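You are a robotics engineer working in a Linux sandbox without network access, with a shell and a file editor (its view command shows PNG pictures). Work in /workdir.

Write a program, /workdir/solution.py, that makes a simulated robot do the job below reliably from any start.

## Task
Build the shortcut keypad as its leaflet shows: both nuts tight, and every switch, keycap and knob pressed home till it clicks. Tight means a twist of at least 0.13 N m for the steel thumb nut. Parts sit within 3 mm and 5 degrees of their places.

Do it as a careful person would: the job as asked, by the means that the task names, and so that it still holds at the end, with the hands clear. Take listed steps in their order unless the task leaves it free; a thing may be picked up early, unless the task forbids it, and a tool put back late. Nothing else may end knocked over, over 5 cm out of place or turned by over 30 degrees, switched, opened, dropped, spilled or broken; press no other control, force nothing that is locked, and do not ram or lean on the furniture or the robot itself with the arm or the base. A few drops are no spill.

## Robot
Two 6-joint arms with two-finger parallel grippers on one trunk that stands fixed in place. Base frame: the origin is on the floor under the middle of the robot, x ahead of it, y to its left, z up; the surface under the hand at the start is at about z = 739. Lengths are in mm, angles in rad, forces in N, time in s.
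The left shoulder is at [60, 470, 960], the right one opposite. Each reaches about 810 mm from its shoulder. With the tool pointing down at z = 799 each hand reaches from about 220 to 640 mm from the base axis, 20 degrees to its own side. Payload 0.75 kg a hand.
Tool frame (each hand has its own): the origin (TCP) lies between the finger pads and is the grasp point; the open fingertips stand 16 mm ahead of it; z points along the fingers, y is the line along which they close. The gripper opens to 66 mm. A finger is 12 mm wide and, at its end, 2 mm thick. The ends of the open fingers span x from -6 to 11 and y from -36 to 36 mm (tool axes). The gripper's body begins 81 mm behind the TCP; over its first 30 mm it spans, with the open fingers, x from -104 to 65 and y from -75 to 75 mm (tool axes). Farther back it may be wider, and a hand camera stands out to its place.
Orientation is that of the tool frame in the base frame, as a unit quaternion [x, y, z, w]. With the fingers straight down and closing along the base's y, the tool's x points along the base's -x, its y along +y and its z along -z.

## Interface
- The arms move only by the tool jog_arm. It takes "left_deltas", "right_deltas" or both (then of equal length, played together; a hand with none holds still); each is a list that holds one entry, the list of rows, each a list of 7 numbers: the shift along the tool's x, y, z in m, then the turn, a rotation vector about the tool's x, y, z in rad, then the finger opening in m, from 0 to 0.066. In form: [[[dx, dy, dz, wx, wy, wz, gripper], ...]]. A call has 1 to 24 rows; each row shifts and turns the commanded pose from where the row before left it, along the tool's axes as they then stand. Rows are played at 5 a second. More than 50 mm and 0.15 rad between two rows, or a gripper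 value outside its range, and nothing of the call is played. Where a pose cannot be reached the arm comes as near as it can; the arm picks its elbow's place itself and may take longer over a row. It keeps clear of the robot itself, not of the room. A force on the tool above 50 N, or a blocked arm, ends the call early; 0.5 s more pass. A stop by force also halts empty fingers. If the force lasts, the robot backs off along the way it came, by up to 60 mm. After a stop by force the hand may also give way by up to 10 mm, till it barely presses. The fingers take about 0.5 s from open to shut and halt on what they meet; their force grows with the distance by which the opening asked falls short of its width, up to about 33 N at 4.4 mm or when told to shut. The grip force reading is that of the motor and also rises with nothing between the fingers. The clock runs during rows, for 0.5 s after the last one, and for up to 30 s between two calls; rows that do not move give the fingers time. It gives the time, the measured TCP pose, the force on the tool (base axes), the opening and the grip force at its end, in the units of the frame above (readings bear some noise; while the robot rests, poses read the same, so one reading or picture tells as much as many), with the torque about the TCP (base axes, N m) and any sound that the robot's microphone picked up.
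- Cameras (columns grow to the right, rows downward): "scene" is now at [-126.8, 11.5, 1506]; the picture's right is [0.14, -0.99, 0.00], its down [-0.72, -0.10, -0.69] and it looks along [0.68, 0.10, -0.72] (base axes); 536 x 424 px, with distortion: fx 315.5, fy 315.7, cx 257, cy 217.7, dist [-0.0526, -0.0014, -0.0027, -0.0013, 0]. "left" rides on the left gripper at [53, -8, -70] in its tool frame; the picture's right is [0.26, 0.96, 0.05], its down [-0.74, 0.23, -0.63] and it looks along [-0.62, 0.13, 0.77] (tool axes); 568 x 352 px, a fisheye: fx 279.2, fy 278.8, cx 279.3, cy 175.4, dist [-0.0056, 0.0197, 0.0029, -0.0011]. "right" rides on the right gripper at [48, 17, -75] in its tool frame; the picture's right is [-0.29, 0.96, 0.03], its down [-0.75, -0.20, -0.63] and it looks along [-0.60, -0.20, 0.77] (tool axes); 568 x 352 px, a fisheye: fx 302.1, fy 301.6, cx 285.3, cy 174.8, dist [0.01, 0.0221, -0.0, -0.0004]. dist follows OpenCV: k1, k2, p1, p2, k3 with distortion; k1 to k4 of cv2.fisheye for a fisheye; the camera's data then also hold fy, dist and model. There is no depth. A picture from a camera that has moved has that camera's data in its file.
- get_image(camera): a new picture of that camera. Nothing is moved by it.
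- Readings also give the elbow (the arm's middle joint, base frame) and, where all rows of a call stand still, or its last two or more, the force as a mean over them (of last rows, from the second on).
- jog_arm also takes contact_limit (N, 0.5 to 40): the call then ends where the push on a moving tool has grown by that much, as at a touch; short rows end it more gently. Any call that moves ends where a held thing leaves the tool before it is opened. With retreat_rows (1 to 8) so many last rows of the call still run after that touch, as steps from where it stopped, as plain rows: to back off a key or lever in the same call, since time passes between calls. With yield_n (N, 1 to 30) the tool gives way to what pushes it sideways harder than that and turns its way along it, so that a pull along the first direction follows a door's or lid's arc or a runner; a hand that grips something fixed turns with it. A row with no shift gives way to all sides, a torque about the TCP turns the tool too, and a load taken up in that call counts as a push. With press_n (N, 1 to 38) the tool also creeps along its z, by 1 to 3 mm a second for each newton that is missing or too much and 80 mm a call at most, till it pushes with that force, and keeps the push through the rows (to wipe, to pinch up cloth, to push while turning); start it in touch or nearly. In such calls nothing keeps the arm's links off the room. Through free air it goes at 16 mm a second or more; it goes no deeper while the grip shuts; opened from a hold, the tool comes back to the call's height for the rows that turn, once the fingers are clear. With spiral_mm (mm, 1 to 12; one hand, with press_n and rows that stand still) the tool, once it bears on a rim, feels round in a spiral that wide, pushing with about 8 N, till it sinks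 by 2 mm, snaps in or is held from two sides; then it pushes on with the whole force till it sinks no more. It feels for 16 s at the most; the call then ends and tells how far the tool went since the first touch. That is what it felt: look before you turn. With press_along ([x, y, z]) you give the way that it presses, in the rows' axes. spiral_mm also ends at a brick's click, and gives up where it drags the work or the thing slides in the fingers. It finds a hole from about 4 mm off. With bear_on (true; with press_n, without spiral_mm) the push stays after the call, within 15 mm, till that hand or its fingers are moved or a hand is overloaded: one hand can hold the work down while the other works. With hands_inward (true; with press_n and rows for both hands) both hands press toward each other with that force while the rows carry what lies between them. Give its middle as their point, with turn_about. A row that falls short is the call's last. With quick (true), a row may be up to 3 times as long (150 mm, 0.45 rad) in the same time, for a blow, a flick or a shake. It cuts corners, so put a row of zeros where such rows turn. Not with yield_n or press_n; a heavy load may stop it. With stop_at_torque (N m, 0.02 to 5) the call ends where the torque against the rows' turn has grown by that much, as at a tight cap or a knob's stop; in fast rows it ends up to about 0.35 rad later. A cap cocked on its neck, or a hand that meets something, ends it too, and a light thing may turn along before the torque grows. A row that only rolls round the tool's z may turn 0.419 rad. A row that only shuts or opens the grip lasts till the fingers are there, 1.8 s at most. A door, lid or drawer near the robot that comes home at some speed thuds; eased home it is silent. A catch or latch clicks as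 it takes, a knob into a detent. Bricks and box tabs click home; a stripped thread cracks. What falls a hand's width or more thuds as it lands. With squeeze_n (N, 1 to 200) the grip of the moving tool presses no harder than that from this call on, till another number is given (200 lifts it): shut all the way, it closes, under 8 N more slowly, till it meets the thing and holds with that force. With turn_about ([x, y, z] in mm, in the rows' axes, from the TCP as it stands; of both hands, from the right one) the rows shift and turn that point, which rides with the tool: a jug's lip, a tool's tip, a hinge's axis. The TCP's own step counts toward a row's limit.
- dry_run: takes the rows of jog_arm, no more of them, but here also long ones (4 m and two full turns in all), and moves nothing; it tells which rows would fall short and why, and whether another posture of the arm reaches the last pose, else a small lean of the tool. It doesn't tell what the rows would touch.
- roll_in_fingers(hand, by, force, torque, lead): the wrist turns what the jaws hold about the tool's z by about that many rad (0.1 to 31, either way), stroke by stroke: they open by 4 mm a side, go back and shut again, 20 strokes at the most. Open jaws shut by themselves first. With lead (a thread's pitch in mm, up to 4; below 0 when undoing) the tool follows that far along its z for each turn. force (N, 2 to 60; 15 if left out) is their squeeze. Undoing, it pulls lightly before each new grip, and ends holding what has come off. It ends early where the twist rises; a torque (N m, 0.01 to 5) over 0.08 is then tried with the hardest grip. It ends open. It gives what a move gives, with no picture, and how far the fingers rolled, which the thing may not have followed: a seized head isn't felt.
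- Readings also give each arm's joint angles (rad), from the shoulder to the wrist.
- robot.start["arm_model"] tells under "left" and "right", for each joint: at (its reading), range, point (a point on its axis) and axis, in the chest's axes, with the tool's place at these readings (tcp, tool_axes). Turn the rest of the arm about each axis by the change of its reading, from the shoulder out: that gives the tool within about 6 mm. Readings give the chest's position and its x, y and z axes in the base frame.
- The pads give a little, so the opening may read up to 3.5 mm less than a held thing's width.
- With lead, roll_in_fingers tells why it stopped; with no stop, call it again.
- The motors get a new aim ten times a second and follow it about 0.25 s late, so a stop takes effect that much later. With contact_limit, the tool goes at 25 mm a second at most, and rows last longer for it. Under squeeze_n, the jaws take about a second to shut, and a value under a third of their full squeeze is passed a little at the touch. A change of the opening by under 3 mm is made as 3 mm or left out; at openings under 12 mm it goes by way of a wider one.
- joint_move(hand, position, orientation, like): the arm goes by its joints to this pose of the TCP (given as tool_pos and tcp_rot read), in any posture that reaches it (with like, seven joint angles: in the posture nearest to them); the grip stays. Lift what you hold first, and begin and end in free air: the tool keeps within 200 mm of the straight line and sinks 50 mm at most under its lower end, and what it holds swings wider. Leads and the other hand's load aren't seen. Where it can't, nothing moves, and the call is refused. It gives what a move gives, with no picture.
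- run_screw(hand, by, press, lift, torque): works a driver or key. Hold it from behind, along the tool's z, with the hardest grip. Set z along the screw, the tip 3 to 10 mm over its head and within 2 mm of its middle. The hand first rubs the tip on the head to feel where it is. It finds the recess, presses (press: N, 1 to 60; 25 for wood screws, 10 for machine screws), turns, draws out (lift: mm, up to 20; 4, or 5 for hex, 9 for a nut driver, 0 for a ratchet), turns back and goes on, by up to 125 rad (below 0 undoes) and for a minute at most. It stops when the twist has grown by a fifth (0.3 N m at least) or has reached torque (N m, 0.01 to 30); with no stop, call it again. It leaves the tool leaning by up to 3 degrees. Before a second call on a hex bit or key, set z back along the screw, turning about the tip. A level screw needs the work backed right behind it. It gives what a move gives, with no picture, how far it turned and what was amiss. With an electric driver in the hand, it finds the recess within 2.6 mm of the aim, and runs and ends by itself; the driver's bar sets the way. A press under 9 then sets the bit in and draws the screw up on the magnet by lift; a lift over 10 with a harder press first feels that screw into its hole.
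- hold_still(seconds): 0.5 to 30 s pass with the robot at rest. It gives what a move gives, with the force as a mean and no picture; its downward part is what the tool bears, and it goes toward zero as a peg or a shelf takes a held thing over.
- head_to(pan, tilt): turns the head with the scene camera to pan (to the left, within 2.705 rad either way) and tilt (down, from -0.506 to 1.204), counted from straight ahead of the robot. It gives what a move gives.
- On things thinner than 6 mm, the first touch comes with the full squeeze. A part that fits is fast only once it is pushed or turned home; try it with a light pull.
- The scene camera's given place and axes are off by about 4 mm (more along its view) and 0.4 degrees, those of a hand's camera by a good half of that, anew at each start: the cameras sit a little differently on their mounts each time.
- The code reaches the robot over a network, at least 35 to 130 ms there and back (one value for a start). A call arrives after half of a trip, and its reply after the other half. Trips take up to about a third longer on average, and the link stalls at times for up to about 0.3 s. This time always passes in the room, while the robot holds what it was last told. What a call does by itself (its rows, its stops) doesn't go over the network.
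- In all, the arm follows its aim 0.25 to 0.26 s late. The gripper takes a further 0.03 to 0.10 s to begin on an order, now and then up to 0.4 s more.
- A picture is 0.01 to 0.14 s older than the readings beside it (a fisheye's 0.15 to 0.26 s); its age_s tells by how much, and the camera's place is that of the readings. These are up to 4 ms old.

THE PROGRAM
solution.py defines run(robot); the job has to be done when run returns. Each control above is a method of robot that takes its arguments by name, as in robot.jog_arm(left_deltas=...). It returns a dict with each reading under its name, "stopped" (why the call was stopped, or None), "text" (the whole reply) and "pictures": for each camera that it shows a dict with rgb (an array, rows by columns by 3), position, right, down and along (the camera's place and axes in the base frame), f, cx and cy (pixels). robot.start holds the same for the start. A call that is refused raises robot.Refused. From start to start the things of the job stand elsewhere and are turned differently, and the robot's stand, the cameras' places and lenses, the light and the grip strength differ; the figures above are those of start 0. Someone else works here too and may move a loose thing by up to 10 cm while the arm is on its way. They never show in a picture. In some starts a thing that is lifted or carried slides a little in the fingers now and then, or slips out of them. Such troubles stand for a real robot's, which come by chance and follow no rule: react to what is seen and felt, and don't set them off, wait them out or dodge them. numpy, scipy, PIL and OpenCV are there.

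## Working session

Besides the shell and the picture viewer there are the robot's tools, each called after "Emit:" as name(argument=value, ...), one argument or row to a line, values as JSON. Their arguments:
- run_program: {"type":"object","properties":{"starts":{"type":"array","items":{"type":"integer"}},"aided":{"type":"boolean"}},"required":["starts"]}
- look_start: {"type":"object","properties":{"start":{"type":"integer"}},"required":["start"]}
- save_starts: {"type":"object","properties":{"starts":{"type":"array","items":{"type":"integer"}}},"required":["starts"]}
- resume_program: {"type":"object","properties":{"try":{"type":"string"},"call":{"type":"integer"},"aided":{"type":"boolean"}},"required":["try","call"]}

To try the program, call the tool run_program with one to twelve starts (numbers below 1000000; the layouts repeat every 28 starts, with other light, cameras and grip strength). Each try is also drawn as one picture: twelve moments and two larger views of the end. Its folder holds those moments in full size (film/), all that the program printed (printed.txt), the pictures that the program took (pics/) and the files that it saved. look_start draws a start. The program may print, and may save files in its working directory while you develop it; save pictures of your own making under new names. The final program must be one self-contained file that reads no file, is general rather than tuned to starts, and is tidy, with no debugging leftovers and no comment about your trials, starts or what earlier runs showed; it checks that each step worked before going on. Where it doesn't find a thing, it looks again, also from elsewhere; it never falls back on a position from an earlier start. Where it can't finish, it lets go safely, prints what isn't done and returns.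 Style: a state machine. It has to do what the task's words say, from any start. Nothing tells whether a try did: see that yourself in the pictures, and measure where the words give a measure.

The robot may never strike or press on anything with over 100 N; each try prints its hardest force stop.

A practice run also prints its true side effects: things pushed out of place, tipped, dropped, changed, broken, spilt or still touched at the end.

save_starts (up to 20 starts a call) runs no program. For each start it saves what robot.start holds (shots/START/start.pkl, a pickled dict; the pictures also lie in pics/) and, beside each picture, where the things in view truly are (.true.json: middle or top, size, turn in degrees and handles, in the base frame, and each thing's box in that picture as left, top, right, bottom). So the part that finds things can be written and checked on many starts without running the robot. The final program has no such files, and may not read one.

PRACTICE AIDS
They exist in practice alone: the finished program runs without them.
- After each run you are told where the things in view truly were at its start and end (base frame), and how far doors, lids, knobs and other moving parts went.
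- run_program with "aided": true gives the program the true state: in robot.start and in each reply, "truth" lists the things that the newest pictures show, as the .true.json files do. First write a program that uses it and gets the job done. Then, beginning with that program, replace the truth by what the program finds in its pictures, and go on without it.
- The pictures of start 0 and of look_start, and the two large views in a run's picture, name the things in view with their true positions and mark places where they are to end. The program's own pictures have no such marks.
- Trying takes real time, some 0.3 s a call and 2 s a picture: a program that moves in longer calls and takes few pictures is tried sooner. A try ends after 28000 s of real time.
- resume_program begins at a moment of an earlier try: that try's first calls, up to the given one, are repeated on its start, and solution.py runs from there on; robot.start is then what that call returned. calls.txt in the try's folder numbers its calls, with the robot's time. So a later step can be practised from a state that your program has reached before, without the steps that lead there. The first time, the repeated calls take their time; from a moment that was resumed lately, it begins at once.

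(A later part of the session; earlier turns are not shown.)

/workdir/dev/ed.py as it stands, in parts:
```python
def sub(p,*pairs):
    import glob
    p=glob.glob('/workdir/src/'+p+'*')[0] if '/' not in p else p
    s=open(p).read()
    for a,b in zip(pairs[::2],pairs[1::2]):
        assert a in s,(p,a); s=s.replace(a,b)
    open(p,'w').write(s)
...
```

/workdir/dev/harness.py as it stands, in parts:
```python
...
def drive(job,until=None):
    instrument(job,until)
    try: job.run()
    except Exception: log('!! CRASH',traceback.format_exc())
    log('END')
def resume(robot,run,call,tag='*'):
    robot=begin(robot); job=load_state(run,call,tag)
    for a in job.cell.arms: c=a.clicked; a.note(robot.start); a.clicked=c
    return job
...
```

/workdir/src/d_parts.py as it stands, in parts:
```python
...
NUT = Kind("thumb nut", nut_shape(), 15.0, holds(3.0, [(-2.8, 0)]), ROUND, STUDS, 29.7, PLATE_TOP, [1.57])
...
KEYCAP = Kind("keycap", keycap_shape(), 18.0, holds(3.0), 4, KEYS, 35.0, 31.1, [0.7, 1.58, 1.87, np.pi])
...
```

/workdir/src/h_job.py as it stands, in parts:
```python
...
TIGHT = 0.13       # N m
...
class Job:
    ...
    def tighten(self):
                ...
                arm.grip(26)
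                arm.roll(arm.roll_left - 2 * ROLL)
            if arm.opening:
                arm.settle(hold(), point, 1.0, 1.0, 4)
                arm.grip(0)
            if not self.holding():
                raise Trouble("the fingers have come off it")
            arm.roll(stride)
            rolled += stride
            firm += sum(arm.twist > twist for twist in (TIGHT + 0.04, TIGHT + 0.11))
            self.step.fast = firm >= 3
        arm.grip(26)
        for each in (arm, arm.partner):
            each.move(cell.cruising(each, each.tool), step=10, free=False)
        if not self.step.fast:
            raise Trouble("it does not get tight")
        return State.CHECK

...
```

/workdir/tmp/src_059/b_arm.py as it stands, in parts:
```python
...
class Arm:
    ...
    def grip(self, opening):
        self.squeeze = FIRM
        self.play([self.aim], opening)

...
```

```bash
cd /workdir && cat src/b_arm.py
```

```text
# ---------------------------------------------------------------- estimation

class Estimate:
    """One Kalman filter for the parts' scale, the arms' errors and the things' poses."""

    def __init__(self):
        self.covariance = np.zeros((0, 0))
        self.owners = []
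        self.scale = 0.97
        self.block = self.add(self, [0.04])

    def add(self, owner, sigmas):
        self.covariance = block_diag(self.covariance, np.diag(np.square(sigmas)))
        self.owners.append(owner)
        return np.arange(len(self.covariance) - len(sigmas), len(self.covariance))

    def correct(self, change):
        self.scale *= 1 + change[0]

    def loosen(self, block, sigmas, kept=1.0):
        """Keeps only a share of what ties these values to the rest, and adds doubt to them."""
        self.covariance[block] *= kept
        self.covariance[:, block] *= kept
        self.covariance[block, block] += np.square(sigmas)

    def spread(self, jacobian):
        return jacobian @ self.covariance @ jacobian.T

    def update(self, jacobian, missing, before, after):
        """Brings a function of the state to a measured value, as its covariance shrinks from before to after."""
        gain = np.linalg.solve(before, jacobian @ self.covariance).T
        self.covariance -= gain @ (before - after) @ gain.T
        self.covariance = (self.covariance + self.covariance.T) / 2
        for _ in range(2):
            change = gain @ missing()
            for owner in self.owners:
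                owner.correct(change[owner.block])


# ---------------------------------------------------------------- arms

JOINTS = [0, 1, 3, 4, 5, 6]
UPPER_ARM, FOREARM = 305.9, 300.0
WRIST = 200.0          # from the wrist's centre to the TCP
REACH = 594.0          # from the shoulder to the wrist's centre, with the elbow still bent
LOWEST_ELBOW = 53.0    # over the shoulder, near the end of that joint
ROLL = 2.5             # how far the last joint is turned either way
WIDE = 66.0
FIRM, LIGHT = 200, 2   # the fingers' squeeze; a firm one shoots a small part off if it slips
PINCH = np.array([3.8, 0.0, 15.7])     # midway between the fingertips, in the tool's frame


class Trouble(Exception):
    """A step did not work out; the state machine decides how to go on."""


class Chain:
    """The kinematics of one arm."""

    def __init__(self, model, chest):
        self.zero = np.array(model["at"])[JOINTS]
        self.limits = (np.array(model["range"])[JOINTS] + [0.005, -0.005]).T
        self.points = np.array(model["point"])[JOINTS] + chest
        self.axes = unit(np.array(model["axis"])[JOINTS])
        self.tool = pose(Rotation.from_matrix(np.array(model["tool_axes"]).T).as_matrix(), model["tcp"] + chest)
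        self.shoulder = self.points[1]
        self.sign = np.sign(self.shoulder[1])
        self.reach = REACH

    def forward(self, joints):
        """The tool's pose and its Jacobian."""
        turn, shift = np.eye(3), np.zeros(3)
        axes, points = np.empty((6, 3)), np.empty((6, 3))
        for i in range(6):
            axes[i], points[i] = turn @ self.axes[i], turn @ self.points[i] + shift
            turn = turn @ rot(self.axes[i] * (joints[i] - self.zero[i]))
            shift = points[i] - turn @ self.points[i]
        tool = pose(turn, shift) @ self.tool
        return tool, np.vstack([np.cross(axes, tool[:3, 3] - points).T, axes.T])

    def solve(self, target, joints):
        """The joint angles for a pose, starting from the given ones."""
        weights = np.array([1, 1, 1, WRIST, WRIST, WRIST])
        for _ in range(40):
            tool, jacobian = self.forward(joints)
            error = weights * np.r_[target[:3, 3] - tool[:3, 3], rotvec(target[:3, :3] @ tool[:3, :3].T)]
            if np.abs(error).max() < 0.01:
                break
            jacobian = jacobian * weights[:, None]
            step = np.linalg.solve(jacobian.T @ jacobian + 4 * np.eye(6), jacobian.T @ error)
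            joints = joints + step * min(1.0, 0.4 / np.abs(step).max())
        return joints

    def to_wrist(self, tool):
        return tool[:3, 3] - WRIST * tool[:3, 2] - self.shoulder

    def unfold(self, tool):
        """A pose's swing from straight down, the bearing of its wrist, and its yaw counted from that bearing."""
        swing, bearing = swing_between(-UP, tool[:3, 2]), heading(self.to_wrist(tool))
        return swing, bearing, wrap(heading(-rot(-swing) @ tool[:3, 0]) - bearing)

    def between(self, start, end, step, ease=False):
        """Poses along the straight line, turning the way round that the wrist allows."""
        ends = []
        for tool in (start, end):
            swing, bearing, roll = self.unfold(tool)
            ends.append(np.r_[tool[:3, 3], swing, bearing + roll])
        change = ends[1] - ends[0]
        length, left, stride = max(norm(change[:3]), 250 * norm(change[3:]), 1e-6), [0.0], 1.5 if ease else step
        while left[-1] + 1.2 * min(stride, step) < length:
            left.append(left[-1] + min(stride, step))
            stride *= 2.4
        return [pose(rot(at[3:6]) @ hand(at[6]), at[:3]) for at in ends[1] - np.outer(left[::-1], change / length)]

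    def pulled_in(self, tool):
        """The pose, shifted level toward the shoulder if it is too far out."""
        wrist = self.to_wrist(tool)
        excess = norm(wrist[:2]) - np.sqrt((self.reach + 3) ** 2 - wrist[2] ** 2)
        return shifted(tool, -unit(wrist * [1, 1, 0]) * max(excess, 0))

    def strain(self, tool):
        """How awkward a pose is for the arm: 0 at ease, infinite out of reach."""
        wrist = self.to_wrist(tool)
        length, bearing = norm(wrist), heading(wrist)
        if length > self.reach or norm(wrist[:2]) < 150 or abs(bearing) > 1.7:
            return np.inf
        dip = np.arccos((FOREARM ** 2 + length ** 2 - UPPER_ARM ** 2) / (2 * FOREARM * length)) - np.arcsin(wrist[2] / length)
        elbow = wrist[2] + FOREARM * np.sin(dip) - LOWEST_ELBOW
        on_forearm = (rot_z(bearing) @ rot([0, dip, 0])).T @ tool[:3, :3]
        twist, roll = heading(-on_forearm[:0:-1, 2]), heading(-on_forearm[0])
        if not 0.35 < np.arccos(on_forearm[0, 2]) < 2.05 or abs(twist) > 1.4 or abs(roll) > 2.8 or elbow < 0:
            return np.inf
        return (max(0.0, length + 45 - self.reach) / 60) ** 2 + 0.02 * abs(roll) + max(0.0, 0.4 - elbow / 30)


class Arm:
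    """One arm, steered by its true pose. Its joints stick, so the command has to lead them by their slack."""

    SLACK = np.array([2.6, 5.1, 4.2, 1.3, 3.1, 2.4]) * 1e-3
    DROOP = np.array([0.0, 27.6, 9.7, 75.0, 41.0, 0.0]) * 1e-3
    STIFFNESS = np.array([43, 265, 380, 110, 170, 40]) * 1e3       # N mm a radian
    TRIMMING = [1, 3, 4, 5]        # the joints that make small corrections
    FOLDING = np.array([0, -0.5, 1, 0, -0.5, 0])       # how they go with the elbow when the wrist comes nearer
    OFFSET, SAG, DRIFT, MOUNT = np.arange(24).reshape(4, 6)
    DOUBT = np.r_[np.array([20, 20, 20, 50, 35, 45, 0, 10, 6, 45, 22, 0, 0.6, 0.6, 0.8, 1.5, 1.2, 1.2]) * 1e-3,
                  2.0, 2.0, 3.0, 0.004, 0.004, 0.004]

    def __init__(self, robot, side, estimate):
        self.robot, self.side, self.estimate = robot, side, estimate
        self.chain = Chain(robot.start["arm_model"][side], np.round(robot.start["chest position"]))
        self.errors = np.zeros(24)
        self.block = estimate.add(self, self.DOUBT)
        self.clicked, self.partner = False, None
        self.note(robot.start)
        self.bracket = inverse(self.read_pose) @ camera_pose(robot.start["pictures"][side])
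        self.believe(self.joints - 0.75 * self.droop(self.joints))
        self.last_seen_from = self.joints
        self.opening, self.squeeze = WIDE, FIRM

    def correct(self, change):
        self.errors = self.errors + change
        self.chain.reach = REACH - 60 * self.errors[2]

    def note(self, reply):
        side = self.side
        self.reply = reply
        self.read_pose = pose(Rotation.from_quat(reply[side + "_tcp_rot"]).as_matrix(), reply[side + "_tool_pos"])
        self.joints = self.chain.solve(self.read_pose, np.array(reply[side + "_joint angles"])[JOINTS])
        self.gap = reply[side + "_finger_gap"]
        self.twist = -self.read_pose[:3, 2] @ reply[side + "_torque"]
        self.force = norm(reply[side + "_contact_force"])
        self.clicked |= any(sound in str(reply.get("heard")) for sound in ("snap", "click"))

    def note_picture(self, picture):
        """The small errors that depend on the posture fade as the arm moves on."""
        self.joints = self.chain.solve(camera_pose(picture) @ inverse(self.bracket), self.joints)
        kept = np.exp(-0.005 - norm(self.joints - self.last_seen_from) / 0.8)
        self.errors[self.DRIFT] *= kept
        self.estimate.loosen(self.block[self.DRIFT], self.DOUBT[self.DRIFT] * np.sqrt(1 - kept ** 2), kept)
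        self.last_seen_from = self.joints

    def levers(self, joints):
        """How much the hand's weight bears on each joint."""
        tool, motion = self.chain.forward(joints)
        return -(motion[2] - 0.74 * WRIST * np.cross(motion[3:].T, tool[:3, 2])[:, 2]) / 500

    def joint_error(self, joints):
        return self.errors[self.OFFSET] + self.errors[self.DRIFT] + self.errors[self.SAG] * self.levers(joints)

    def true_forward(self, joints):
        return self.chain.forward(joints + self.joint_error(joints))

    @property
    def tool(self):
        return self.true_forward(self.joints)[0]

    @property
    def mount(self):
        return self.bracket @ small_pose(self.errors[self.MOUNT])

    def droop(self, joints):
        return self.DROOP * self.levers(joints)

    def aim_for(self, joints, lead):
        """The aim that draws the joints to these angles; lead is 1 or -1 for a joint that has to move that way."""
        droop = self.droop(joints)
        return joints - droop + np.clip(lead, -1, 1) * (self.SLACK + 0.56 * np.abs(droop))

    def believe(self, aim, learning=0.2):
        """The robot doesn't tell its commanded pose; this sets where it is taken to be."""
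        self.aim, self.learning = aim.clip(*self.chain.limits), learning
        self.command = self.chain.forward(self.aim)[0]

    def rows_to(self, aim, opening):
        """The rows that bring the command to these joint angles."""
        moves, aim = aim is not self.aim, aim.clip(*self.chain.limits)
        step = pose_vector(inverse(self.command) @ self.chain.forward(aim)[0]) * moves
        if norm(step[:3]) > 48 or norm(step[3:]) > 0.145:
            return self.rows_to((self.aim + aim) / 2, opening) + self.rows_to(aim, opening)
        step = np.r_[step[:3].round(1), step[3:].round(4)]
        self.command, self.aim, self.opening = self.command @ small_pose(step), aim, float(np.clip(opening, 0, WIDE))
        return [[*(step[:3] / 1000).tolist(), *step[3:].tolist(), self.opening / 1000]]

    def jog(self, rows, partner_rows=None):
        """After a stop, or where a row fell short, the robot has set its command anew."""
        moving = {self: rows, self.partner: partner_rows}
        try:
            reply = self.robot.jog_arm(**{arm.side + "_deltas": [own] for arm, own in moving.items() if own}, squeeze_n=self.squeeze)
        except self.robot.Refused as refusal:
            reply = {**self.reply, "stopped": str(refusal)}
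        for arm, own in moving.items():
            arm.note(reply)
            if reply["stopped"] or own and "out of reach" in reply["text"]:
                arm.believe(arm.joints - 0.5 * arm.droop(arm.joints), 1.0)
        if reply["stopped"]:
            raise Trouble(f"the {self.side} arm was stopped: {reply['stopped']}")

    def play(self, aims, opening=None):
        opening, aims = self.opening if opening is None else opening, list(aims)
        while aims:
            rows = []
            while aims and len(rows) <= 20:
                rows += self.rows_to(aims.pop(0), opening)
            self.jog(rows)

    @property
    def roll_left(self):
        """How far the tool can still roll clockwise."""
        return ROLL + self.chain.sign * self.joints[5]

    def roll(self, angle):
        """Rolls the tool about its z, which the last joint does alone."""
        count = max(1, int(np.ceil(abs(angle) / 0.41)))
        turn = round(angle / count, 4)
        self.believe(self.chain.solve(self.command @ pose(rot_z(count * turn)),
                                      self.aim - np.eye(6)[5] * self.chain.sign * count * turn), self.learning)
        self.jog([[0, 0, 0, 0, 0, turn, self.opening / 1000]] * count)

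    def aims_along(self, tools):
        """The aims that lead the tool through these poses, and the joint angles that it should end at."""
        joints, aims, lead = self.joints, [], np.zeros(6)
        for tool in tools:
            true = self.chain.solve(self.chain.pulled_in(tool), joints + self.joint_error(joints))
            last, joints = joints, true - self.joint_error(true)
            lead = np.clip(lead + (joints - last) / 0.002, -1, 1)
            aims.append(self.aim_for(joints, lead))
        return aims + aims[-1:], joints

    def move(self, *targets, step=30.0, opening=None, free=True):
        """Goes through the poses on straight lines. In free air, what the joints end up short by is learnt."""
        aims, joints = self.aims_along(tool for start, end in zip((self.tool, *targets), targets)
                                       for tool in self.chain.between(start, end, step, end is targets[-1]))
        self.play(aims, opening)
        if free:
            self.believe(self.aim + self.learning * np.clip(self.joints - joints, -0.03, 0.03))

    def miss(self, target, point):
        """How far a point of the tool is from where the target pose has it, and the turn about z that is missing."""
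        tool = self.tool
        return np.r_[apply(target, point) - apply(tool, point), rotvec(target[:3, :3] @ tool[:3, :3].T)[2]]

    def motion(self, point):
        """The Jacobian of a point of the tool."""
        tool, motion = self.true_forward(self.joints)
        motion[:3] += np.cross(motion[3:].T, tool[:3, :3] @ point).T
        return motion

    def trim(self, point):
        """The joint steps that make up for each part of a miss."""
        steps = np.zeros((6, 4))
        steps[self.TRIMMING] = np.linalg.inv(self.motion(point)[[0, 1, 2, 5]][:, self.TRIMMING])
        return steps

    def settle(self, target, point=PINCH, aside=0.7, height=1.0, tries=6, across=np.inf):
        """Trims the pose with as few joints as will do. Across is the line along which the fingers close."""
        for _ in range(tries):
            if norm(swing_between(self.tool[:3, 2], target[:3, 2])) > 0.03:
                self.move(target, step=6)
            miss = self.miss(target, point)
            if norm(miss[:2]) < aside and abs(miss[2]) < height and abs(miss[:2] @ target[:2, 1]) < across:
                return True
            miss[2] *= abs(miss[2]) > 0.7 * height
            step = self.trim(point) @ miss
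            step[1] *= miss[2] != 0
            wanted = self.joints + step
            self.play([self.aim_for(wanted, step / [1, 5e-4, 1, 2e-3, 2e-3, 2e-3])] * 2)
            error = self.joints - wanted
            self.believe(self.aim + 0.3 * error * (np.abs(step) > 5e-4) + error[2] * self.FOLDING)
        return False

    def bearing_down(self, target, point, force):
        """The aim with which a point of the tool, at its place in the target pose, pushes straight down."""
        joints = self.joints + self.trim(point) @ self.miss(target, point)
        torques = -self.motion(point)[2] * force
        return self.aim_for(joints, torques / 200) + torques / self.STIFFNESS

    def press(self, point, *forces):
        self.play([self.bearing_down(self.tool, point, force) for force in (*forces, forces[-1])])

    def peck(self, target, point, lift):
        """Lifts a point of the tool over its place in the target pose and lets it sink through there, barely pushing."""
        joints = self.joints + self.trim(point) @ self.miss(raised(target, lift), point)
        above = self.aim_for(joints, (joints - self.joints) / 0.002)
        heights = [*np.arange(lift - 1, -3, -1.0), -3, -3]
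        self.play([above, above] + [self.bearing_down(raised(target, z), point, 0.5 + 0.5 * (z < -1.5)) for z in heights])

    def feel_about(self, target, point, depth, zigzag, sweep, roll=0.0):
        """Bears lightly on a rim and moves the wrist to and fro, so that a point of the tool finds its hole."""
        trim = self.trim(point)
        joints = self.joints + trim @ self.miss(target, point)
        middle = self.aim_for(joints, np.eye(6)[1]) + [0, -trim[1, 2] * depth, 0.001 * depth, 0, 0, 0]
        strokes = [middle + [0, 0, 0, sweep * along, zigzag * (-1) ** i, roll * along]
                   for i, along in enumerate(np.linspace(-1, 1, 9))]
        self.play([*np.repeat([middle, *strokes], 2, 0), middle])

    def rub(self, point, tools, force):
        """Goes through the poses while a point of the tool pushes down."""
        self.play(self.aims_along(tools)[0] - self.motion(point)[2] * force / self.STIFFNESS)

    def rock(self, point, tilt, force):
        """Leans the tool all round on a point of it, while that pushes down."""
        start = self.tool
        swings = [tilt * np.clip(3.5 - abs(angle - 3.5), 0, 0.7) / 0.7 * rot_z(1.15 * angle)[0] for angle in np.arange(0, 7.1, 0.35)]
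        tools = [placed(rot(swing) @ start[:3, :3], point, apply(start, point)) for swing in swings]
        self.rub(point, [tool for tool in tools if self.chain.strain(tool) < np.inf or tool is tools[-1]], force)

    def grip(self, opening):
        self.squeeze = FIRM
        self.play([self.aim], opening)

    def release(self):
        """Eases the grip before it opens, or the pads would flick a light thing over."""
        opening, self.squeeze = self.gap + 7, 1
        self.play([self.aim] * 2)
        self.play([self.aim], opening)
        self.squeeze = FIRM


def camera_pose(picture):
    axes = np.stack([picture["right"], picture["down"], picture["along"]], 1)
    return pose(Rotation.from_matrix(axes).as_matrix(), picture["position"])
```

```bash
cd /workdir && for r in runs/059_*; do echo $r $(grep -m1 'scale' $r/out.txt | sed 's/.*scale/scale/') $(grep 'scale' $r/out.txt | tail -1 | sed 's/.*scale/scale/'); grep 'twist' $r/out.txt | awk '{printf "%s/%s ", $5, $7}' | cut -c1-420; echo; done; tail -8 dev/rp.py
```

```text
runs/059_start124 scale 0.926 scale 0.925
0.140/13.6 0.260/13.2 0.160/12.8 0.180/13.6 0.170/13.6 0.150/13.2 0.250/13.6 0.111/13.6 0.110/13.4 0.280/13.4 0.188/12.2 0.249/7.6 

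runs/059_start70 scale 0.979 scale 0.979
0.101/14.6 0.158/14.3 0.198/14.3 0.187/14.6 0.199/13.9 0.225/13.9 0.108/13.9 0.103/13.9 0.129/13.9 0.139/13.9 0.197/13.9 0.209/13.9 0.280/13.9 

runs/059_start71 scale 0.949 scale 0.948
0.171/14.0 0.129/13.8 0.230/13.5 0.268/13.5 0.205/13.6 0.348/13.6 0.410/13.6 

runs/059_start72 scale 0.959 scale 0.956
0.286/14.0 0.301/13.6 0.334/14.0 0.356/13.6 

runs/059_start86 scale 0.962 scale 0.962
0.108/14.0 0.314/14.0 0.296/14.0 0.119/14.0 0.226/13.6 0.316/13.6 0.346/13.6 

runs/059_start87 scale 0.941 scale 0.939
0.204/13.4 0.111/11.3 0.336/13.6 0.232/13.9 0.122/13.7 0.310/13.6 0.118/13.6 0.106/13.6 0.145/13.4 0.106/13.4 0.163/13.4 0.157/13.4 0.121/13.6 0.153/13.9 0.175/13.6 0.317/13.4 0.296/13.9 

runs/059_start88 scale 0.981 scale 0.980
0.156/14.0 0.199/14.4 0.189/14.4 0.177/14.0 0.234/14.4 0.229/14.0 0.243/14.4 0.114/14.4 0.170/14.0 

runs/059_start89 scale 0.982 scale 0.982
0.135/14.2 0.192/14.0 0.201/14.0 0.202/14.0 0.223/14.0 0.214/14.0 0.201/13.9 0.166/13.9 0.219/13.9 0.217/14.0 

runs/059_start91 scale 0.926 scale 0.926
0.153/13.5 0.171/13.5 0.233/13.5 0.277/13.5 0.131/13.2 0.102/13.2 0.171/13.2 0.190/13.2 0.201/13.2 0.240/13.2 

runs/059_start93 scale 0.932 scale 0.930
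0.280/13.3 0.306/13.3 0.105/13.7 0.218/13.3 0.283/13.3 0.310/13.3 

        if C[n][0]=='get_image': V.append(view_at(j,n)); V[-1].n=n
    return j,V
def upgrade(j):
    r=j.room
    if getattr(r,'modem',None) is None: r.note_leaflet(r.leaflet,r.leaflet_width)
    return j
Thing.last_seen=None; Step.pushes=0
Step.others=None
```

```bash
cd /workdir && cat > tmp/e.py <<'EOF'
exec(open('dev/ed.py').read())
sub('h_job','''            rolled += stride
            firm += sum(arm.twist > twist for twist in (TIGHT + 0.04, TIGHT + 0.11))
''','''            rolled += stride
            if arm.gap < NUT.width * keypad.scale - 1.4:      # it is rolling out of the fingers, so the twist tells nothing
                arm.grip(26)
            else:
                firm += sum(arm.twist > twist for twist in (TIGHT + 0.04, TIGHT + 0.11))
''')
EOF
python3 tmp/e.py; echo "Step.sweeps=0" >> dev/harness.py; echo "Step.sweeps=0" >> dev/rp.py; tail -3 dev/harness.py dev/rp.py; grep -n "NUT = \|SWITCH = " -A6 src/d_parts.py
cat > dev/ex22.py <<'EOF'
def until(j):
    return j.step.kind is KEYCAP
def run(robot):
    j=resume(robot,'056_start65',499,'PLAN'); drive(j,until)
EOF
bash dev/mk.sh dev/ex22.py
```

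```text
94:NUT = Kind("thumb nut", nut_shape(), 15.0, holds(3.0, [(-2.8, 0)]), ROUND, STUDS, 29.7, PLATE_TOP, [1.57])
95:SWITCH = Kind("switch", switch_shape(), 15.0, holds(4.0) + holds(9.3), 4, KEYS, 21.2, 17.1, [0.63, 1.36, 1.8, 2.335, np.pi])
96-SWITCH_FOOT = solid(square(14, 2), square(16, 8))       # it is black, and can hide the colour
97-KEYCAP = Kind("keycap", keycap_shape(), 18.0, holds(3.0), 4, KEYS, 35.0, 31.1, [0.7, 1.58, 1.87, np.pi])
98-KNOB = Kind("knob", knob_shape(), 16.6, holds(7.0), ROUND, SHAFTS, 38.5, 26.8, [1.6, np.pi])
99-BOARDS, SMALL_PARTS = (CIRCUIT_BOARD, PLATE), (NUT, SWITCH, KEYCAP, KNOB)
100-PUSH_FITS, COLOURED = (SWITCH, KEYCAP, KNOB), (SWITCH, KEYCAP)
101-tail: option used in invalid context -- 3
```

Emit:
resume_program(
  try="056_start65",
  call=499,
  aided=true,
)

```text
start 65: the program ran to its end; ended at 2056 s after 681 calls; force stops 0; side effects: none; picture: runs/062_start65/film.png
truly, at the start (base frame, mm): keypad base middle [474.0, 52.0, 751.0], turned 91.0 degrees; keypad circuit board middle [282.0, 250.0, 756.0], turned -92.0 degrees; switch plate middle [339.0, -83.0, 749.0], turned -73.0 degrees; steel thumb nut middle [371.0, 158.0, 742.0], turned 155.0 degrees; steel thumb nut middle [483.0, -131.0, 742.0], turned 83.0 degrees; blue key switch middle [418.0, 355.0, 752.0], turned -9.0 degrees; orange key switch middle [479.0, 200.0, 746.0], turned 19.0 degrees; yellow key switch middle [447.0, 198.0, 746.0], turned 23.0 degrees; pink key switch middle [291.0, 372.0, 746.0], turned -170.0 degrees; red key switch middle [390.0, 100.0, 746.0], turned -83.0 degrees; white key switch middle [352.0, 264.0, 746.0], turned -72.0 degrees; blue keycap middle [438.0, -112.0, 742.0], turned -113.0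 degrees; orange keycap middle [337.0, -217.0, 742.0], turned 6.0 degrees; yellow keycap middle [408.0, 62.0, 742.0], turned -135.0 degrees; green keycap middle [542.0, 83.0, 742.0], turned 103.0 degrees; pink keycap middle [540.0, -142.0, 742.0], turned -77.0 degrees
truly, at the end (base frame, mm): keypad base middle [465.0, 22.0, 751.0], turned 90.0 degrees; keypad circuit board middle [465.0, 22.0, 765.0], turned 90.0 degrees; switch plate middle [465.0, 21.0, 759.0], turned 90.0 degrees; steel thumb nut middle [454.0, 115.0, 766.0], turned -47.0 degrees; steel thumb nut middle [455.0, -71.0, 766.0], turned -86.0 degrees; blue key switch middle [480.0, -45.0, 762.0], turned 0.0 degrees; orange key switch middle [480.0, -23.0, 762.0], turned -90.0 degrees; yellow key switch middle [480.0, -1.0, 762.0], turned -180.0 degrees; green key switch middle [480.0, 22.0, 762.0], turned -179.0 degrees; pink key switch middle [480.0, 44.0, 762.0], turned 90.0 degrees; red key switch middle [480.0, 66.0, 762.0], turned -180.0 degrees; white key switch middle [480.0, 89.0, 762.0], turned -90.0 degrees; blue keycap middle [388.0, -404.0, 742.0], turned 180.0 degrees; orange keycap middle [337.0, -217.0, 742.0], turned 6.0 degrees; yellow keycap middle [408.0, 62.0, 742.0], turned -135.0 degrees; black knob middle [266.0, -83.0, 745.0], turned -35.0 degrees
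```

```bash
cd /workdir; cat runs/062_start65/out.txt | grep -v 'move\|fit ' | cut -c1-170 | head -150
```

```text
499 t0 PLAN left direct lean -0.60 at [425. 363. 760.] hind 0.35
499 t0 PICK switch 1 cpu1
506 t847    gap 13.3
508 t848   at [397.7  69.2  31.3  -0.6  -0.3  -7.7] | blue key  420 355 z30 yaw-9 tilt1
508 t848 CARRY switch 1 cpu1
510 t854   at [ 3.1  2.9 41.7  0.6 -0.7 -0.1] | blue key  477 -40 z37 yaw-1 tilt0
512 t855   at [-0.6 -1.  32.5 -0.1  0.3  0.2] | blue key  480 -44 z28 yaw-1 tilt1
512 t855 REGRIP switch 1 cpu1
514 t858   at [ 2.8  2.5 24.1  0.8 -0.5  0.1] | blue key  477 -40 z21 yaw-1 tilt0
522 t867    gap 13.3
523 t867   at [ 1.2  2.2 24.2 -0.9  1.1  0.4] | blue key  477 -42 z24 yaw0 tilt0
523 t867 SEAT switch 1 cpu2
525 t870   at [ 0.   3.4 20.8 -0.8  1.7 -0.1] | blue key  476 -43 z21 yaw-1 tilt0
527 t873   at [-0.6  0.3 18.7 -1.8  1.8 -0. ] | blue key  478 -43 z19 yaw-1 tilt1
527 t873 ROCK switch 1 cpu2
528 t878 PRESS switch 1 cpu2
529 t879    press 8 [-1.2 -0.7 17.4 -1.3  1.8 -0.3] [-4.8, 3.9, 12.9]
530 t881    press 14 [-1.2 -0.7 17.4 -0.9  1.7 -0.4] [-1.1, 2.3, 17.8]
531 t882    press 20 [-1.2 -0.6 17.4 -0.7  1.9 -0.6] [-8.5, 6.0, 21.2]
532 t883    press 26 [-1.2 -0.6 17.5 -0.6  2.1 -0.8] [-6.4, 4.8, 25.4]
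533 t885    press 1.0 [-1.3 -0.4 17.4 -0.4  2.2 -1. ] [-6.0, 6.1, 7.9]
536 t889 CHECK switch 1 cpu2
541 t898   sits [-0.4 -0.2 17.6 -1.  -0.7  0.3] | blue key  480 -44 z18 yaw-1 tilt0
541 t898 PUSH_HOME switch 1 cpu2
548 t918    press 8 [ 0.1  0.1 17.7 -1.  -0.7  0.3] [-9.3, -8.7, 10.9]
549 t919    press 14 [ 0.1  0.1 17.7 -1.  -0.7  0.3] [6.0, 5.7, 16.6]
550 t921    press 20 [ 0.1  0.1 17.7 -1.  -0.7  0.3] [1.7, 3.0, 20.1]
551 t922    >> heard: snap
551 t922    press 26 [ 0.1  0.1 17.7 -1.  -0.7  0.3] [-6.3, -4.6, 21.6]
552 t923    press 1.0 [ 0.1  0.1 17.7 -1.  -0.7  0.3] [-3.6, -3.8, 9.4]
553 t925 FIND switch 2 cpu3
560 t939   inspect switch 0.70 tip0.0 [483.8 198.    1. ] col2 0.42
560 t939 PLAN left direct lean -0.50 at [476. 195. 754.] hind 0.00
560 t939 PICK switch 2 cpu6
571 t958    gap 13.3
573 t960   at [220.5   5.   23.1  -0.7  -0.3 110. ] | orange ke 479 199 z23 yaw18 tilt0
573 t960 CARRY switch 2 cpu6
577 t971   at [ 2.1 -0.1 46.7  0.  -0.   0.1] | orange ke 481 -20 z46 yaw-91 tilt1
579 t973   at [-0.9  0.  30.1  0.   0.4 -0.3] | orange ke 481 -23 z31 yaw-92 tilt1
579 t973 REGRIP switch 2 cpu7
581 t976   at [ 3.   3.9 22.1  1.2 -0.2  0.2] | orange ke 477 -19 z23 yaw-91 tilt2
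588 t984    gap 13.3
589 t984   at [ 2.4  5.3 22.5  0.2  0.1  0.1] | orange ke 477 -19 z22 yaw-90 tilt0
589 t984 SEAT switch 2 cpu7
591 t988   at [-0.8  3.8 21.5 -0.6  1.   0. ] | orange ke 478 -23 z21 yaw-90 tilt1
594 t995   at [ 0.1  0.3 17.8 -1.4  0.8  0.1] | orange ke 481 -21 z18 yaw-90 tilt1
594 t995 PRESS switch 2 cpu7
595 t997    press 8 [ 0.  -0.1 17.8 -1.3  0.9  0. ] [0.2, -0.7, 9.0]
596 t998    press 14 [ 0.2 -0.1 17.9 -1.3  1.   0.1] [8.3, -7.7, 14.3]
597 t999    press 20 [ 0.2 -0.2 17.5 -1.3  1.  -0. ] [3.3, -3.4, 19.0]
598 t1001    >> heard: snap
598 t1001    press 26 [ 0.1 -0.  17.2 -1.2  1.4  0.2] [14.3, -11.6, 24.5]
599 t1002    press 1.0 [-0.3  0.2 17.1 -0.9  1.5  0.5] [-5.3, 6.1, 5.8]
602 t1007 CHECK switch 2 cpu7
602 t1007   sits [-0.3  0.2 17.1 -0.9  1.5  0.5] | orange ke 481 -21 z17 yaw-90 tilt0
602 t1007 FIND switch 3 cpu7
609 t1020   inspect switch 0.63 tip0.0 [451.5 196.4   1.5] col3 0.78
609 t1020 SURVEY switch 3 cpu10
661 t1086  parts 14 of 79 missing [] worst 0.72 scale 0.930
661 t1086 FIND switch 3 cpu182
667 t1126   inspect switch 0.63 tip0.0 [451.3 196.4   1.3] col3 0.81
667 t1126 PLAN left direct lean -0.40 at [454. 191. 755.] hind 0.00
667 t1126 PICK switch 3 cpu185
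675 t1140    gap 13.3
677 t1142   at [ 199.3   37.6   21.2    2.1    1.4 -155.5] | yellow ke 445 200 z22 yaw24 tilt1
677 t1142 CARRY switch 3 cpu186
680 t1150   at [-1.7 -0.  48.1 -0.2 -0.1  0.1] | yellow ke 482 0 z47 yaw179 tilt1
682 t1152   at [-0.3  0.2 29.4 -0.   0.1  0.1] | yellow ke 482 1 z30 yaw179 tilt1
682 t1152 REGRIP switch 3 cpu186
684 t1155   at [ 2.5  1.8 22.5  0.4 -0.7  0. ] | yellow ke 480 4 z24 yaw179 tilt2
694 t1166    unsettled [ 0.1  -0.1   0.29 -0.  ]
695 t1166    gap 13.3
696 t1166   at [ 0.2  0.3 22.2  0.2  1.5 -0.5] | yellow ke 481 2 z19 yaw179 tilt21
696 t1166 SEAT switch 3 cpu187
698 t1170   at [ 0.2  2.7 24.4  1.   1.7  0. ] | yellow ke 479 1 z20 yaw179 tilt21
700 t1173   at [ 0.3  0.7 20.4  0.2  1.6 -0.2] | yellow ke 481 1 z17 yaw179 tilt20
700 t1173 ROCK switch 3 cpu187
701 t1178 PRESS switch 3 cpu187
702 t1179    press 8 [ 1.1  0.7 20.4  0.3  1.8 -0.2] [-1.4, 1.3, 11.2]
703 t1180    press 14 [ 1.1  0.7 20.4  0.3  1.8 -0.2] [1.6, -1.6, 15.5]
704 t1182    press 20 [ 1.1  0.7 20.4  0.3  1.9 -0.2] [5.1, -4.8, 20.8]
705 t1183    press 26 [ 1.   0.5 20.   0.4  2.  -0.2] [8.5, -7.3, 25.4]
706 t1184    press 1.0 [ 0.9  0.6 19.9  0.5  2.1 -0.2] [-6.3, 7.4, 6.8]
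709 t1189 CHECK switch 3 cpu187
714 t1199   sits [-0.  -0.4 17.9 -1.  -0.2  0.8] | yellow ke 481 2 z18 yaw-180 tilt0
714 t1199 PUSH_HOME switch 3 cpu188
722 t1215    press 8 [-0.  -0.5 17.9 -1.  -0.2  0.8] [-2.7, 2.1, 10.3]
723 t1216    press 14 [-0.  -0.5 17.9 -1.  -0.2  0.8] [-2.1, 3.2, 16.5]
724 t1218    press 20 [-0.  -0.5 17.9 -1.  -0.2  0.8] [0.6, 0.5, 20.3]
725 t1219    >> heard: snap
725 t1219    press 26 [-0.  -0.5 17.9 -1.  -0.2  0.8] [2.3, -4.0, 23.7]
726 t1220    press 1.0 [-0.  -0.5 17.9 -1.  -0.2  0.8] [-2.8, 3.7, 10.2]
727 t1222 !! done switch 3 1.5
727 t1222 FIND switch 4 cpu188
733 t1232   inspect switch 0.82 tip0.0 [577.  350.9   1.7] col4 0.19
733 t1232 PLAN left direct lean -0.40 at [574. 356. 756.] hind 0.00
733 t1232 PICK switch 4 cpu191
744 t1251    gap 13.3
746 t1252   at [331.6 -86.3  22.5   1.2  -2.6  34.3] | green key 572 354 z21 yaw-147 tilt1
746 t1252 CARRY switch 4 cpu192
749 t1259   at [ 2.6  5.7 40.3  0.6 -0.5 -0.2] | green key 476 26 z39 yaw179 tilt2
751 t1260   at [-0.1 -0.7 32.  -0.  -0.   0.1] | green key 482 24 z31 yaw179 tilt3
751 t1260 REGRIP switch 4 cpu192
753 t1264   at [ 4.   3.4 20.7  0.9 -1.   0.1] | green key 478 28 z21 yaw179 tilt2
763 t1276    unsettled [-0.17  0.21 -1.17  0.  ]
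764 t1277    gap 12.2
765 t1277   at [ 4.9  3.8 20.9  0.5 -2.5 -0.5] | green key 481 28 z21 yaw179 tilt0
765 t1277 SEAT switch 4 cpu193
767 t1280   at [ 0.4  4.2 20.9  0.3 -0.9  0.5] | green key 481 24 z21 yaw179 tilt1
769 t1283   at [ 0.2  0.1 18.5 -1.3 -0.6  0.5] | green key 485 24 z19 yaw179 tilt2
769 t1283 ROCK switch 4 cpu193
771 t1289 PRESS switch 4 cpu193
772 t1290    press 8 [ 1.6  1.  17.3 -1.5  0.   0.6] [0.0, -0.5, 10.2]
773 t1292    press 14 [ 1.3  0.9 17.2 -1.5  0.3  1. ] [2.5, -1.8, 15.1]
774 t1293    press 20 [ 1.3  0.8 17.1 -1.5  0.4  1.1] [6.3, -4.5, 19.2]
775 t1294    >> heard: snap
775 t1294    press 26 [ 1.3  0.7 15.9 -1.4  0.7  1.3] [13.8, -11.2, 27.4]
776 t1296    press 1.0 [ 1.1  0.8 15.9 -1.4  1.1  1.7] [7.8, -7.2, 9.4]
779 t1300 CHECK switch 4 cpu193
779 t1300   sits [ 1.1  0.8 15.9 -1.4  1.1  1.7] | green key 484 25 z17 yaw180 tilt0
779 t1300 FIND switch 5 cpu193
786 t1311   inspect thumb nut 0.11 tip0.0 [741.  325.8   0.8] col1 1.87
786 t1311 SURVEY switch 5 cpu199
840 t1395  parts 12 of 75 missing [] worst 1.24 scale 0.929
840 t1395 FIND switch 5 cpu360
847 t1440   inspect switch 0.64 tip0.6 [487.1  18.8  19.6] col4 0.55
847 t1440 SURVEY switch 5 cpu366
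899 t1513  parts 12 of 94 missing [] worst 1.28 scale 0.929
899 t1513 FIND switch 5 cpu550
905 t1554   inspect switch -0.02 tip3.1 [486.9  67.8  14. ] col1 2.14
911 t1573   inspect thumb nut 0.37 tip1.6 [488.4  43.9  18.8] col1 1.67
919 t1595   inspect keycap -0.16 tip1.9 [226.1  60.   -1.8] col5 2.85
925 t1612   inspect thumb nut 0.10 tip1.6 [487.8  90.7  18.1] col1 2.21
931 t1630   inspect switch 0.51 tip0.0 [295.3 370.3   1.3] col5 0.73
931 t1630 SURVEY switch 5 cpu584
984 t1702  parts 12 of 89 missing [] worst 0.54 scale 0.929
984 t1702 FIND switch 5 cpu754
990 t1742   inspect switch 0.57 tip0.0 [295.2 370.2   1.2] col5 0.64
997 t1757   inspect switch 0.17 tip3.1 [488.2  90.4  12.3] col1 1.77
997 t1757 PLAN left direct lean -0.30 at [296. 365. 756.] hind 0.34
997 t1757 PICK switch 5 cpu765
1006 t1777    gap 13.3
1008 t1779   at [ 201.9 -323.    24.9   -1.8    1.7  102. ] | pink key  289 374 z24 yaw-170 tilt1
1008 t1779 CARRY switch 5 cpu766
1011 t1785   at [ 1.1  1.2 45.1 -0.1  0.1  0.1] | pink key  483 46 z43 yaw88 tilt1
1013 t1787   at [-1.1  0.5 30.6 -0.   0.1 -0.1] | pink key  485 47 z30 yaw88 tilt1
1013 t1787 REGRIP switch 5 cpu766
1015 t1790   at [ 2.3 -3.3 21.4 -1.3 -1.  -0. ] | pink key  482 51 z21 yaw88 tilt3
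1021 t1797    gap 13.6
1022 t1797   at [ 2.4 -1.4 21.3  0.7 -0.5 -0.7] | pink key  482 46 z22 yaw86 tilt3
```

```bash
cd /workdir && cat runs/062_start65/out.txt | grep -v 'move\|fit \|press [0-9]' | cut -c1-170 | sed -n '/^1022/,$p'
```

```text
1022 t1797   at [ 2.4 -1.4 21.3  0.7 -0.5 -0.7] | pink key  482 46 z22 yaw86 tilt3
1022 t1797 SEAT switch 5 cpu767
1024 t1800   at [ 3.4 -2.  21.2  1.2 -0.5  0.1] | pink key  481 46 z21 yaw87 tilt3
1027 t1808   at [ 0.2  0.1 18.7  1.5  0.2 -0.1] | pink key  484 44 z19 yaw88 tilt3
1027 t1808 ROCK switch 5 cpu767
1029 t1814 PRESS switch 5 cpu768
1037 t1825 CHECK switch 5 cpu768
1041 t1832   sits [ 0.  -0.1 18.5 -1.2  0.6  1.2] | pink key  483 46 z18 yaw89 tilt0
1041 t1832 PUSH_HOME switch 5 cpu769
1050 t1850    >> heard: snap
1052 t1853 !! done switch 5 4.5
1052 t1853 FIND switch 6 cpu769
1058 t1863   inspect switch 0.85 tip0.0 [393.7  98.8   0.7] col6 0.13
1058 t1863 PLAN left direct lean -0.20 at [394.  94. 756.] hind 0.00
1058 t1863 PICK switch 6 cpu772
1069 t1880    gap 13.3
1071 t1882   at [ 93.9 -31.8  26.8  -1.2   1.   98. ] | red key s 390 101 z25 yaw-83 tilt1
1071 t1882 CARRY switch 6 cpu773
1074 t1888   at [-2.6 -1.7 48.2 -0.4  0.2  0.1] | red key s 486 69 z45 yaw179 tilt1
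1076 t1890   at [ 0.2  1.6 32.7 -0.1  0.3 -0. ] | red key s 483 66 z31 yaw179 tilt1
1076 t1890 REGRIP switch 6 cpu773
1078 t1893   at [ 2.9 -3.3 22.  -1.5 -0.3  0.1] | red key s 481 71 z21 yaw179 tilt2
1086 t1902    gap 13.1
1087 t1902   at [ 3.4 -5.1 20.8  0.7  1.7 -0.5] | red key s 480 70 z21 yaw179 tilt6
1087 t1902 SEAT switch 6 cpu774
1089 t1906   at [ 3.3 -2.2 21.1  1.9  2.  -0.2] | red key s 480 66 z21 yaw180 tilt7
1092 t1913   at [ 0.1 -0.  18.7  2.4  2.9 -0.2] | red key s 482 65 z19 yaw-180 tilt6
1092 t1913 ROCK switch 6 cpu774
1094 t1919 PRESS switch 6 cpu775
1102 t1931 CHECK switch 6 cpu775
1106 t1938   sits [-0.   0.3 18.4  0.2  0.3 -0.2] | red key s 482 65 z18 yaw179 tilt0
1106 t1938 PUSH_HOME switch 6 cpu776
1118 t1959    >> heard: snap
1120 t1962 FIND switch 7 cpu776
1126 t1972   inspect switch 0.81 tip0.0 [356.3 262.5   0.7] col7 0.17
1126 t1972 PLAN left direct lean 0.10 at [359. 264. 757.] hind 0.01
1126 t1972 PICK switch 7 cpu779
1136 t1985    gap 13.3
1138 t1987   at [-133.4  176.8   26.8    0.7    2.2   19. ] | white key 351 266 z25 yaw-72 tilt1
1138 t1987 CARRY switch 7 cpu779
1140 t1991   at [-3.9  1.6 43.7  0.4  0.5 -0.1] | white key 478 89 z41 yaw-91 tilt1
1142 t1992   at [ 2.  -0.7 32.6 -0.3 -0.3  0.2] | white key 484 87 z31 yaw-91 tilt2
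1142 t1992 REGRIP switch 7 cpu780
1144 t1996   at [-4.6  4.1 21.4  0.7  1.3  0.2] | white key 478 92 z21 yaw-91 tilt1
1146 t1999   at [-2.6  2.4 21.2  0.2  0.6 -0.1] | white key 480 90 z21 yaw-91 tilt0
1151 t2005    gap 13.3
1152 t2005   at [-2.   2.4 21.5 -0.3 -0.5 -0.2] | white key 480 90 z21 yaw-91 tilt1
1152 t2005 SEAT switch 7 cpu781
1154 t2008   at [-4.1  1.6 21.6 -0.8 -0.2 -0.2] | white key 477 89 z21 yaw-91 tilt1
1157 t2016   at [ 0.2 -0.1 17.8 -1.2 -0.7 -0.3] | white key 480 88 z18 yaw-90 tilt3
1157 t2016 PRESS switch 7 cpu781
1165 t2028 CHECK switch 7 cpu781
1169 t2034   sits [ 0.2  0.3 18.9 -0.9  0.7  0.2] | white key 480 89 z18 yaw-90 tilt0
1169 t2034 PUSH_HOME switch 7 cpu782
1178 t2052    >> heard: snap
1180 t2056 END
```

```bash
cd /workdir && sed -n 1,93p src/d_parts.py | grep -n "KEYS\|SHAFTS\|STUDS\|def holds" -A1 | head -30; grep -n "def switch_shape" -A10 src/d_parts.py; sed -n '/^682/,/^698/p' runs/062_start65/out.txt | cut -c1-160; python3 dev/calls.py 062_start65 682-696 | cut -c1-220
```

```text
3:STUDS = np.array([[x, 12.0] for x in (-100, 100)])
4:SHAFTS = np.array([[x, 16.0] for x in (-36, 36)])
5:KEYS = np.array([[x, -16.0] for x in range(-72, 73, 24)])
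6-POSTS = np.array([[x, y] for x in (-12.0, 12.0, -84.0, 84.0) for y in (-25, 25)])
--
14:                 *(union(cylinder(12, 14, 18, *at, step=5), cylinder(3.4, 18, 29.7, *at, 9, 6)) for at in STUDS),
15-                 *(cylinder(5.9, 14, 18, *at, 9, 5) for at in POSTS))
--
21:    return union(solid(oblong(224, 58.1, 0.4), oblong(224, 58.1, 1.6), step=4), *(encoder.at(*at, 0) for at in SHAFTS),
22:                 *(mark(circle(3.7, 1.6, *at, 8), 3) for at in (*KEYS, *STUDS)))
23-
--
26:    return union(*(mark(square(13.8, 5, *at), 3.5) for at in KEYS), *(mark(square(12.8, 5, *at), 3.5) for at in SHAFTS))
27-
--
31:                 *(mark(circle(3.7, 5, *at, 8), 3) for at in STUDS))
32-
--
87:def holds(height, places=((0, 0),), turns=1):
88-    return [hold for at in places for hold in turned(pose(position=[*at, height]), turns)]
--
92:CIRCUIT_BOARD = Kind("circuit board", circuit_board_shape(), 10.8, holds(2.9, SHAFTS, 4), 1, [(0, 0)], 29.7, 18.0)
93-PLATE = Kind("switch plate", plate_shape(), 58.1, holds(-0.5, [(0, 0), (-30, 0), (30, 0)], 2), 1, [(0, 0)], 29.7, 19.6)
34:def switch_shape():
35-    return union(cylinder(3.2, 0, 3.4, corners=8), solid(square(12.6, 3.4), square(13.7, 4.4), square(13.7, 7.8), step=1.6),
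36-                 solid(square(15.65, 7.8), square(11.9, 14.3)), solid(square(5.6, 14.3), square(5.6, 17.6)),
37-                 mark(circle(2.4, 17.6, corners=8)))
38-
39-
40-def keycap_shape():
41-    return union(solid(square(18, 0), square(17.6, 3), square(15.45, 9.7)), solid(square(6, -0.05), square(6, 1)))
42-
43-
44-def nut_shape():
682 t1152   at [-0.3  0.2 29.4 -0.   0.1  0.1] | yellow ke 482 1 z30 yaw179 tilt1
682 t1152 REGRIP switch 3 cpu186
684 t1155   at [ 2.5  1.8 22.5  0.4 -0.7  0. ] | yellow ke 480 4 z24 yaw179 tilt2
694 t1166    unsettled [ 0.1  -0.1   0.29 -0.  ]
695 t1166    gap 13.3
696 t1166   at [ 0.2  0.3 22.2  0.2  1.5 -0.5] | yellow ke 481 2 z19 yaw179 tilt21
696 t1166 SEAT switch 3 cpu187
698 t1170   at [ 0.2  2.7 24.4  1.   1.7  0. ] | yellow ke 479 1 z20 yaw179 tilt21
682 pic [492.1 -17.8 867. ] 0.183 ([467.0, 24.0, 751.0], 90.0, 0)
683 t 1154.8 left 11 rows [ -7.8   4.5  11.1 -17.2 -22.8  -3.7] -> [480.7, 10.6, 774.7] [3.8, -2.7, 9.7] 13.3 ([467.0, 24.0, 751.0], 90.0, 0)
684 pic [491.4 -16.5 860.5] 0.178 ([467.0, 24.0, 751.0], 90.0, 0)
685 t 1156.2 left 2 rows [0. 0. 0. 0. 0. 0.] -> [480.6, 10.4, 774.7] [-2.7, 1.9, 7.2] 14.3 ([467.0, 24.0, 751.0], 90.0, 0)
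686 t 1157.6 left 1 rows [0. 0. 0. 0. 0. 0.] -> [480.7, 10.1, 774.7] [-2.2, 1.6, 2.7] 20.2 ([467.0, 24.0, 751.0], 90.0, 0)
687 t 1159.1 left 4 rows [ 18.7  -7.  -35.2  57.6  64.3  16.5] -> [481.5, 11.9, 777.3] [14.5, -14.2, -4.9] 20.2 ([467.0, 24.0, 751.0], 90.0, 0)
688 pic [490.4 -13.2 863.6] 0.187 ([467.0, 24.0, 751.0], 90.0, 0)
689 t 1160.3 left 2 rows [ 4.6 -1.6 -0.6  7.1 16.7 -0.5] -> [482.0, 8.6, 780.4] [6.1, -4.3, -4.1] 20.2 ([467.0, 24.0, 751.0], 90.0, 0)
690 t 1161.3 left 2 rows [-18.8   7.5  24.1 -38.  -39.4 -16.7] -> [480.2, 10.2, 777.5] [-10.8, 9.3, 2.9] 20.2 ([467.0, 24.0, 751.0], 90.0, 0)
691 t 1162.4 left 2 rows [ 17.   -6.6 -25.5  38.8  35.4  16. ] -> [482.6, 8.4, 780.6] [-3.1, 3.3, -3.5] 20.2 ([467.0, 24.0, 751.0], 90.0, 0)
692 t 1163.4 left 2 rows [-17.8   8.1  23.5 -38.5 -40.  -18.8] -> [479.5, 11.3, 776.4] [4.7, -3.9, 0.7] 20.2 ([467.0, 24.0, 751.0], 90.0, 0)
693 t 1164.5 left 2 rows [ 17.6  -6.3 -24.2  37.1  41.6  19. ] -> [480.8, 10.2, 776.5] [0.6, -1.8, -4.6] 20.2 ([467.0, 24.0, 751.0], 90.0, 0)
694 t 1165.5 left 2 rows [-0.7  0.8 -0.7 -4.6 -4.4 -1.2] -> [480.8, 10.0, 778.2] [3.2, -3.7, -5.2] 20.2 ([467.0, 24.0, 751.0], 90.0, 0)
695 t 1166.5 left 1 rows [0. 0. 0. 0. 0. 0.] -> [481.0, 9.8, 779.2] [11.0, -9.6, 0.6] 13.3 ([466.0, 24.0, 751.0], 89.0, 0)
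696 pic [490.4 -14.5 865.9] 0.178 ([466.0, 24.0, 751.0], 89.0, 0)
```

```bash
cd /workdir && cat dev/show.py | head -30; ls runs/062_start65/pics | head -5; python3 dev/show.py 062_start65 2 1 684 688 696 514 plain
```

```text
# usage: show.py run cols scale [crop x,y,r] n1 n2 ... | a-b  : pictures by call number with fits drawn
import sys; sys.path.insert(0,'/workdir/dev')
from lib import *
run,cols,k=sys.argv[1],int(sys.argv[2]),float(sys.argv[3]); args=sys.argv[4:]; crop=None; plain='plain' in args; args=[a for a in args if a!='plain']
if ',' in args[0]: crop=list(map(float,args.pop(0).split(',')))
want=set()
for a in args: want|=set(range(int(a.split('-')[0]),int(a.split('-')[-1])+1))
P={};F={}
for name,kw,r in load_rec(run,False):
    if name=='get_image' and r['n'] in want: P[r['n']]=(kw['camera'],cv2.imdecode(r['pictures'][kw['camera']]['png'],1))
    if name=='fit' and kw['n'] in want and not plain: F.setdefault(kw['n'],[]).append((kw,r))
ims=[]
for n,(cam,rgb) in sorted(P.items()):
    dots=[]
    for kw,(u,h) in F.get(n,[]): dots+=[(u[h>0.4],(0,255,0)),(u[h<=0.4],(255,0,0))]
    if cam=='scene': rgb=cv2.resize(rgb,(568,449))[50:402][::-1,::-1]; dots=[]
    c,r=((284,176),(284,176)) if crop is None else ((568-crop[0],352-crop[1]),(crop[2],crop[-1]))
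    ims.append(zoom(rgb,c,r,k,text=f'{n} {cam} '+' '.join('%s %.2f'%(kw['name'],kw['s']) for kw,_ in F.get(n,[])),dots=dots))
save('m.png',grid(ims,cols)); print(sorted(P))
1001_right.json
1001_right.png
1003_right.json
1003_right.png
1005_right.json
[514, 684, 688, 696]
```

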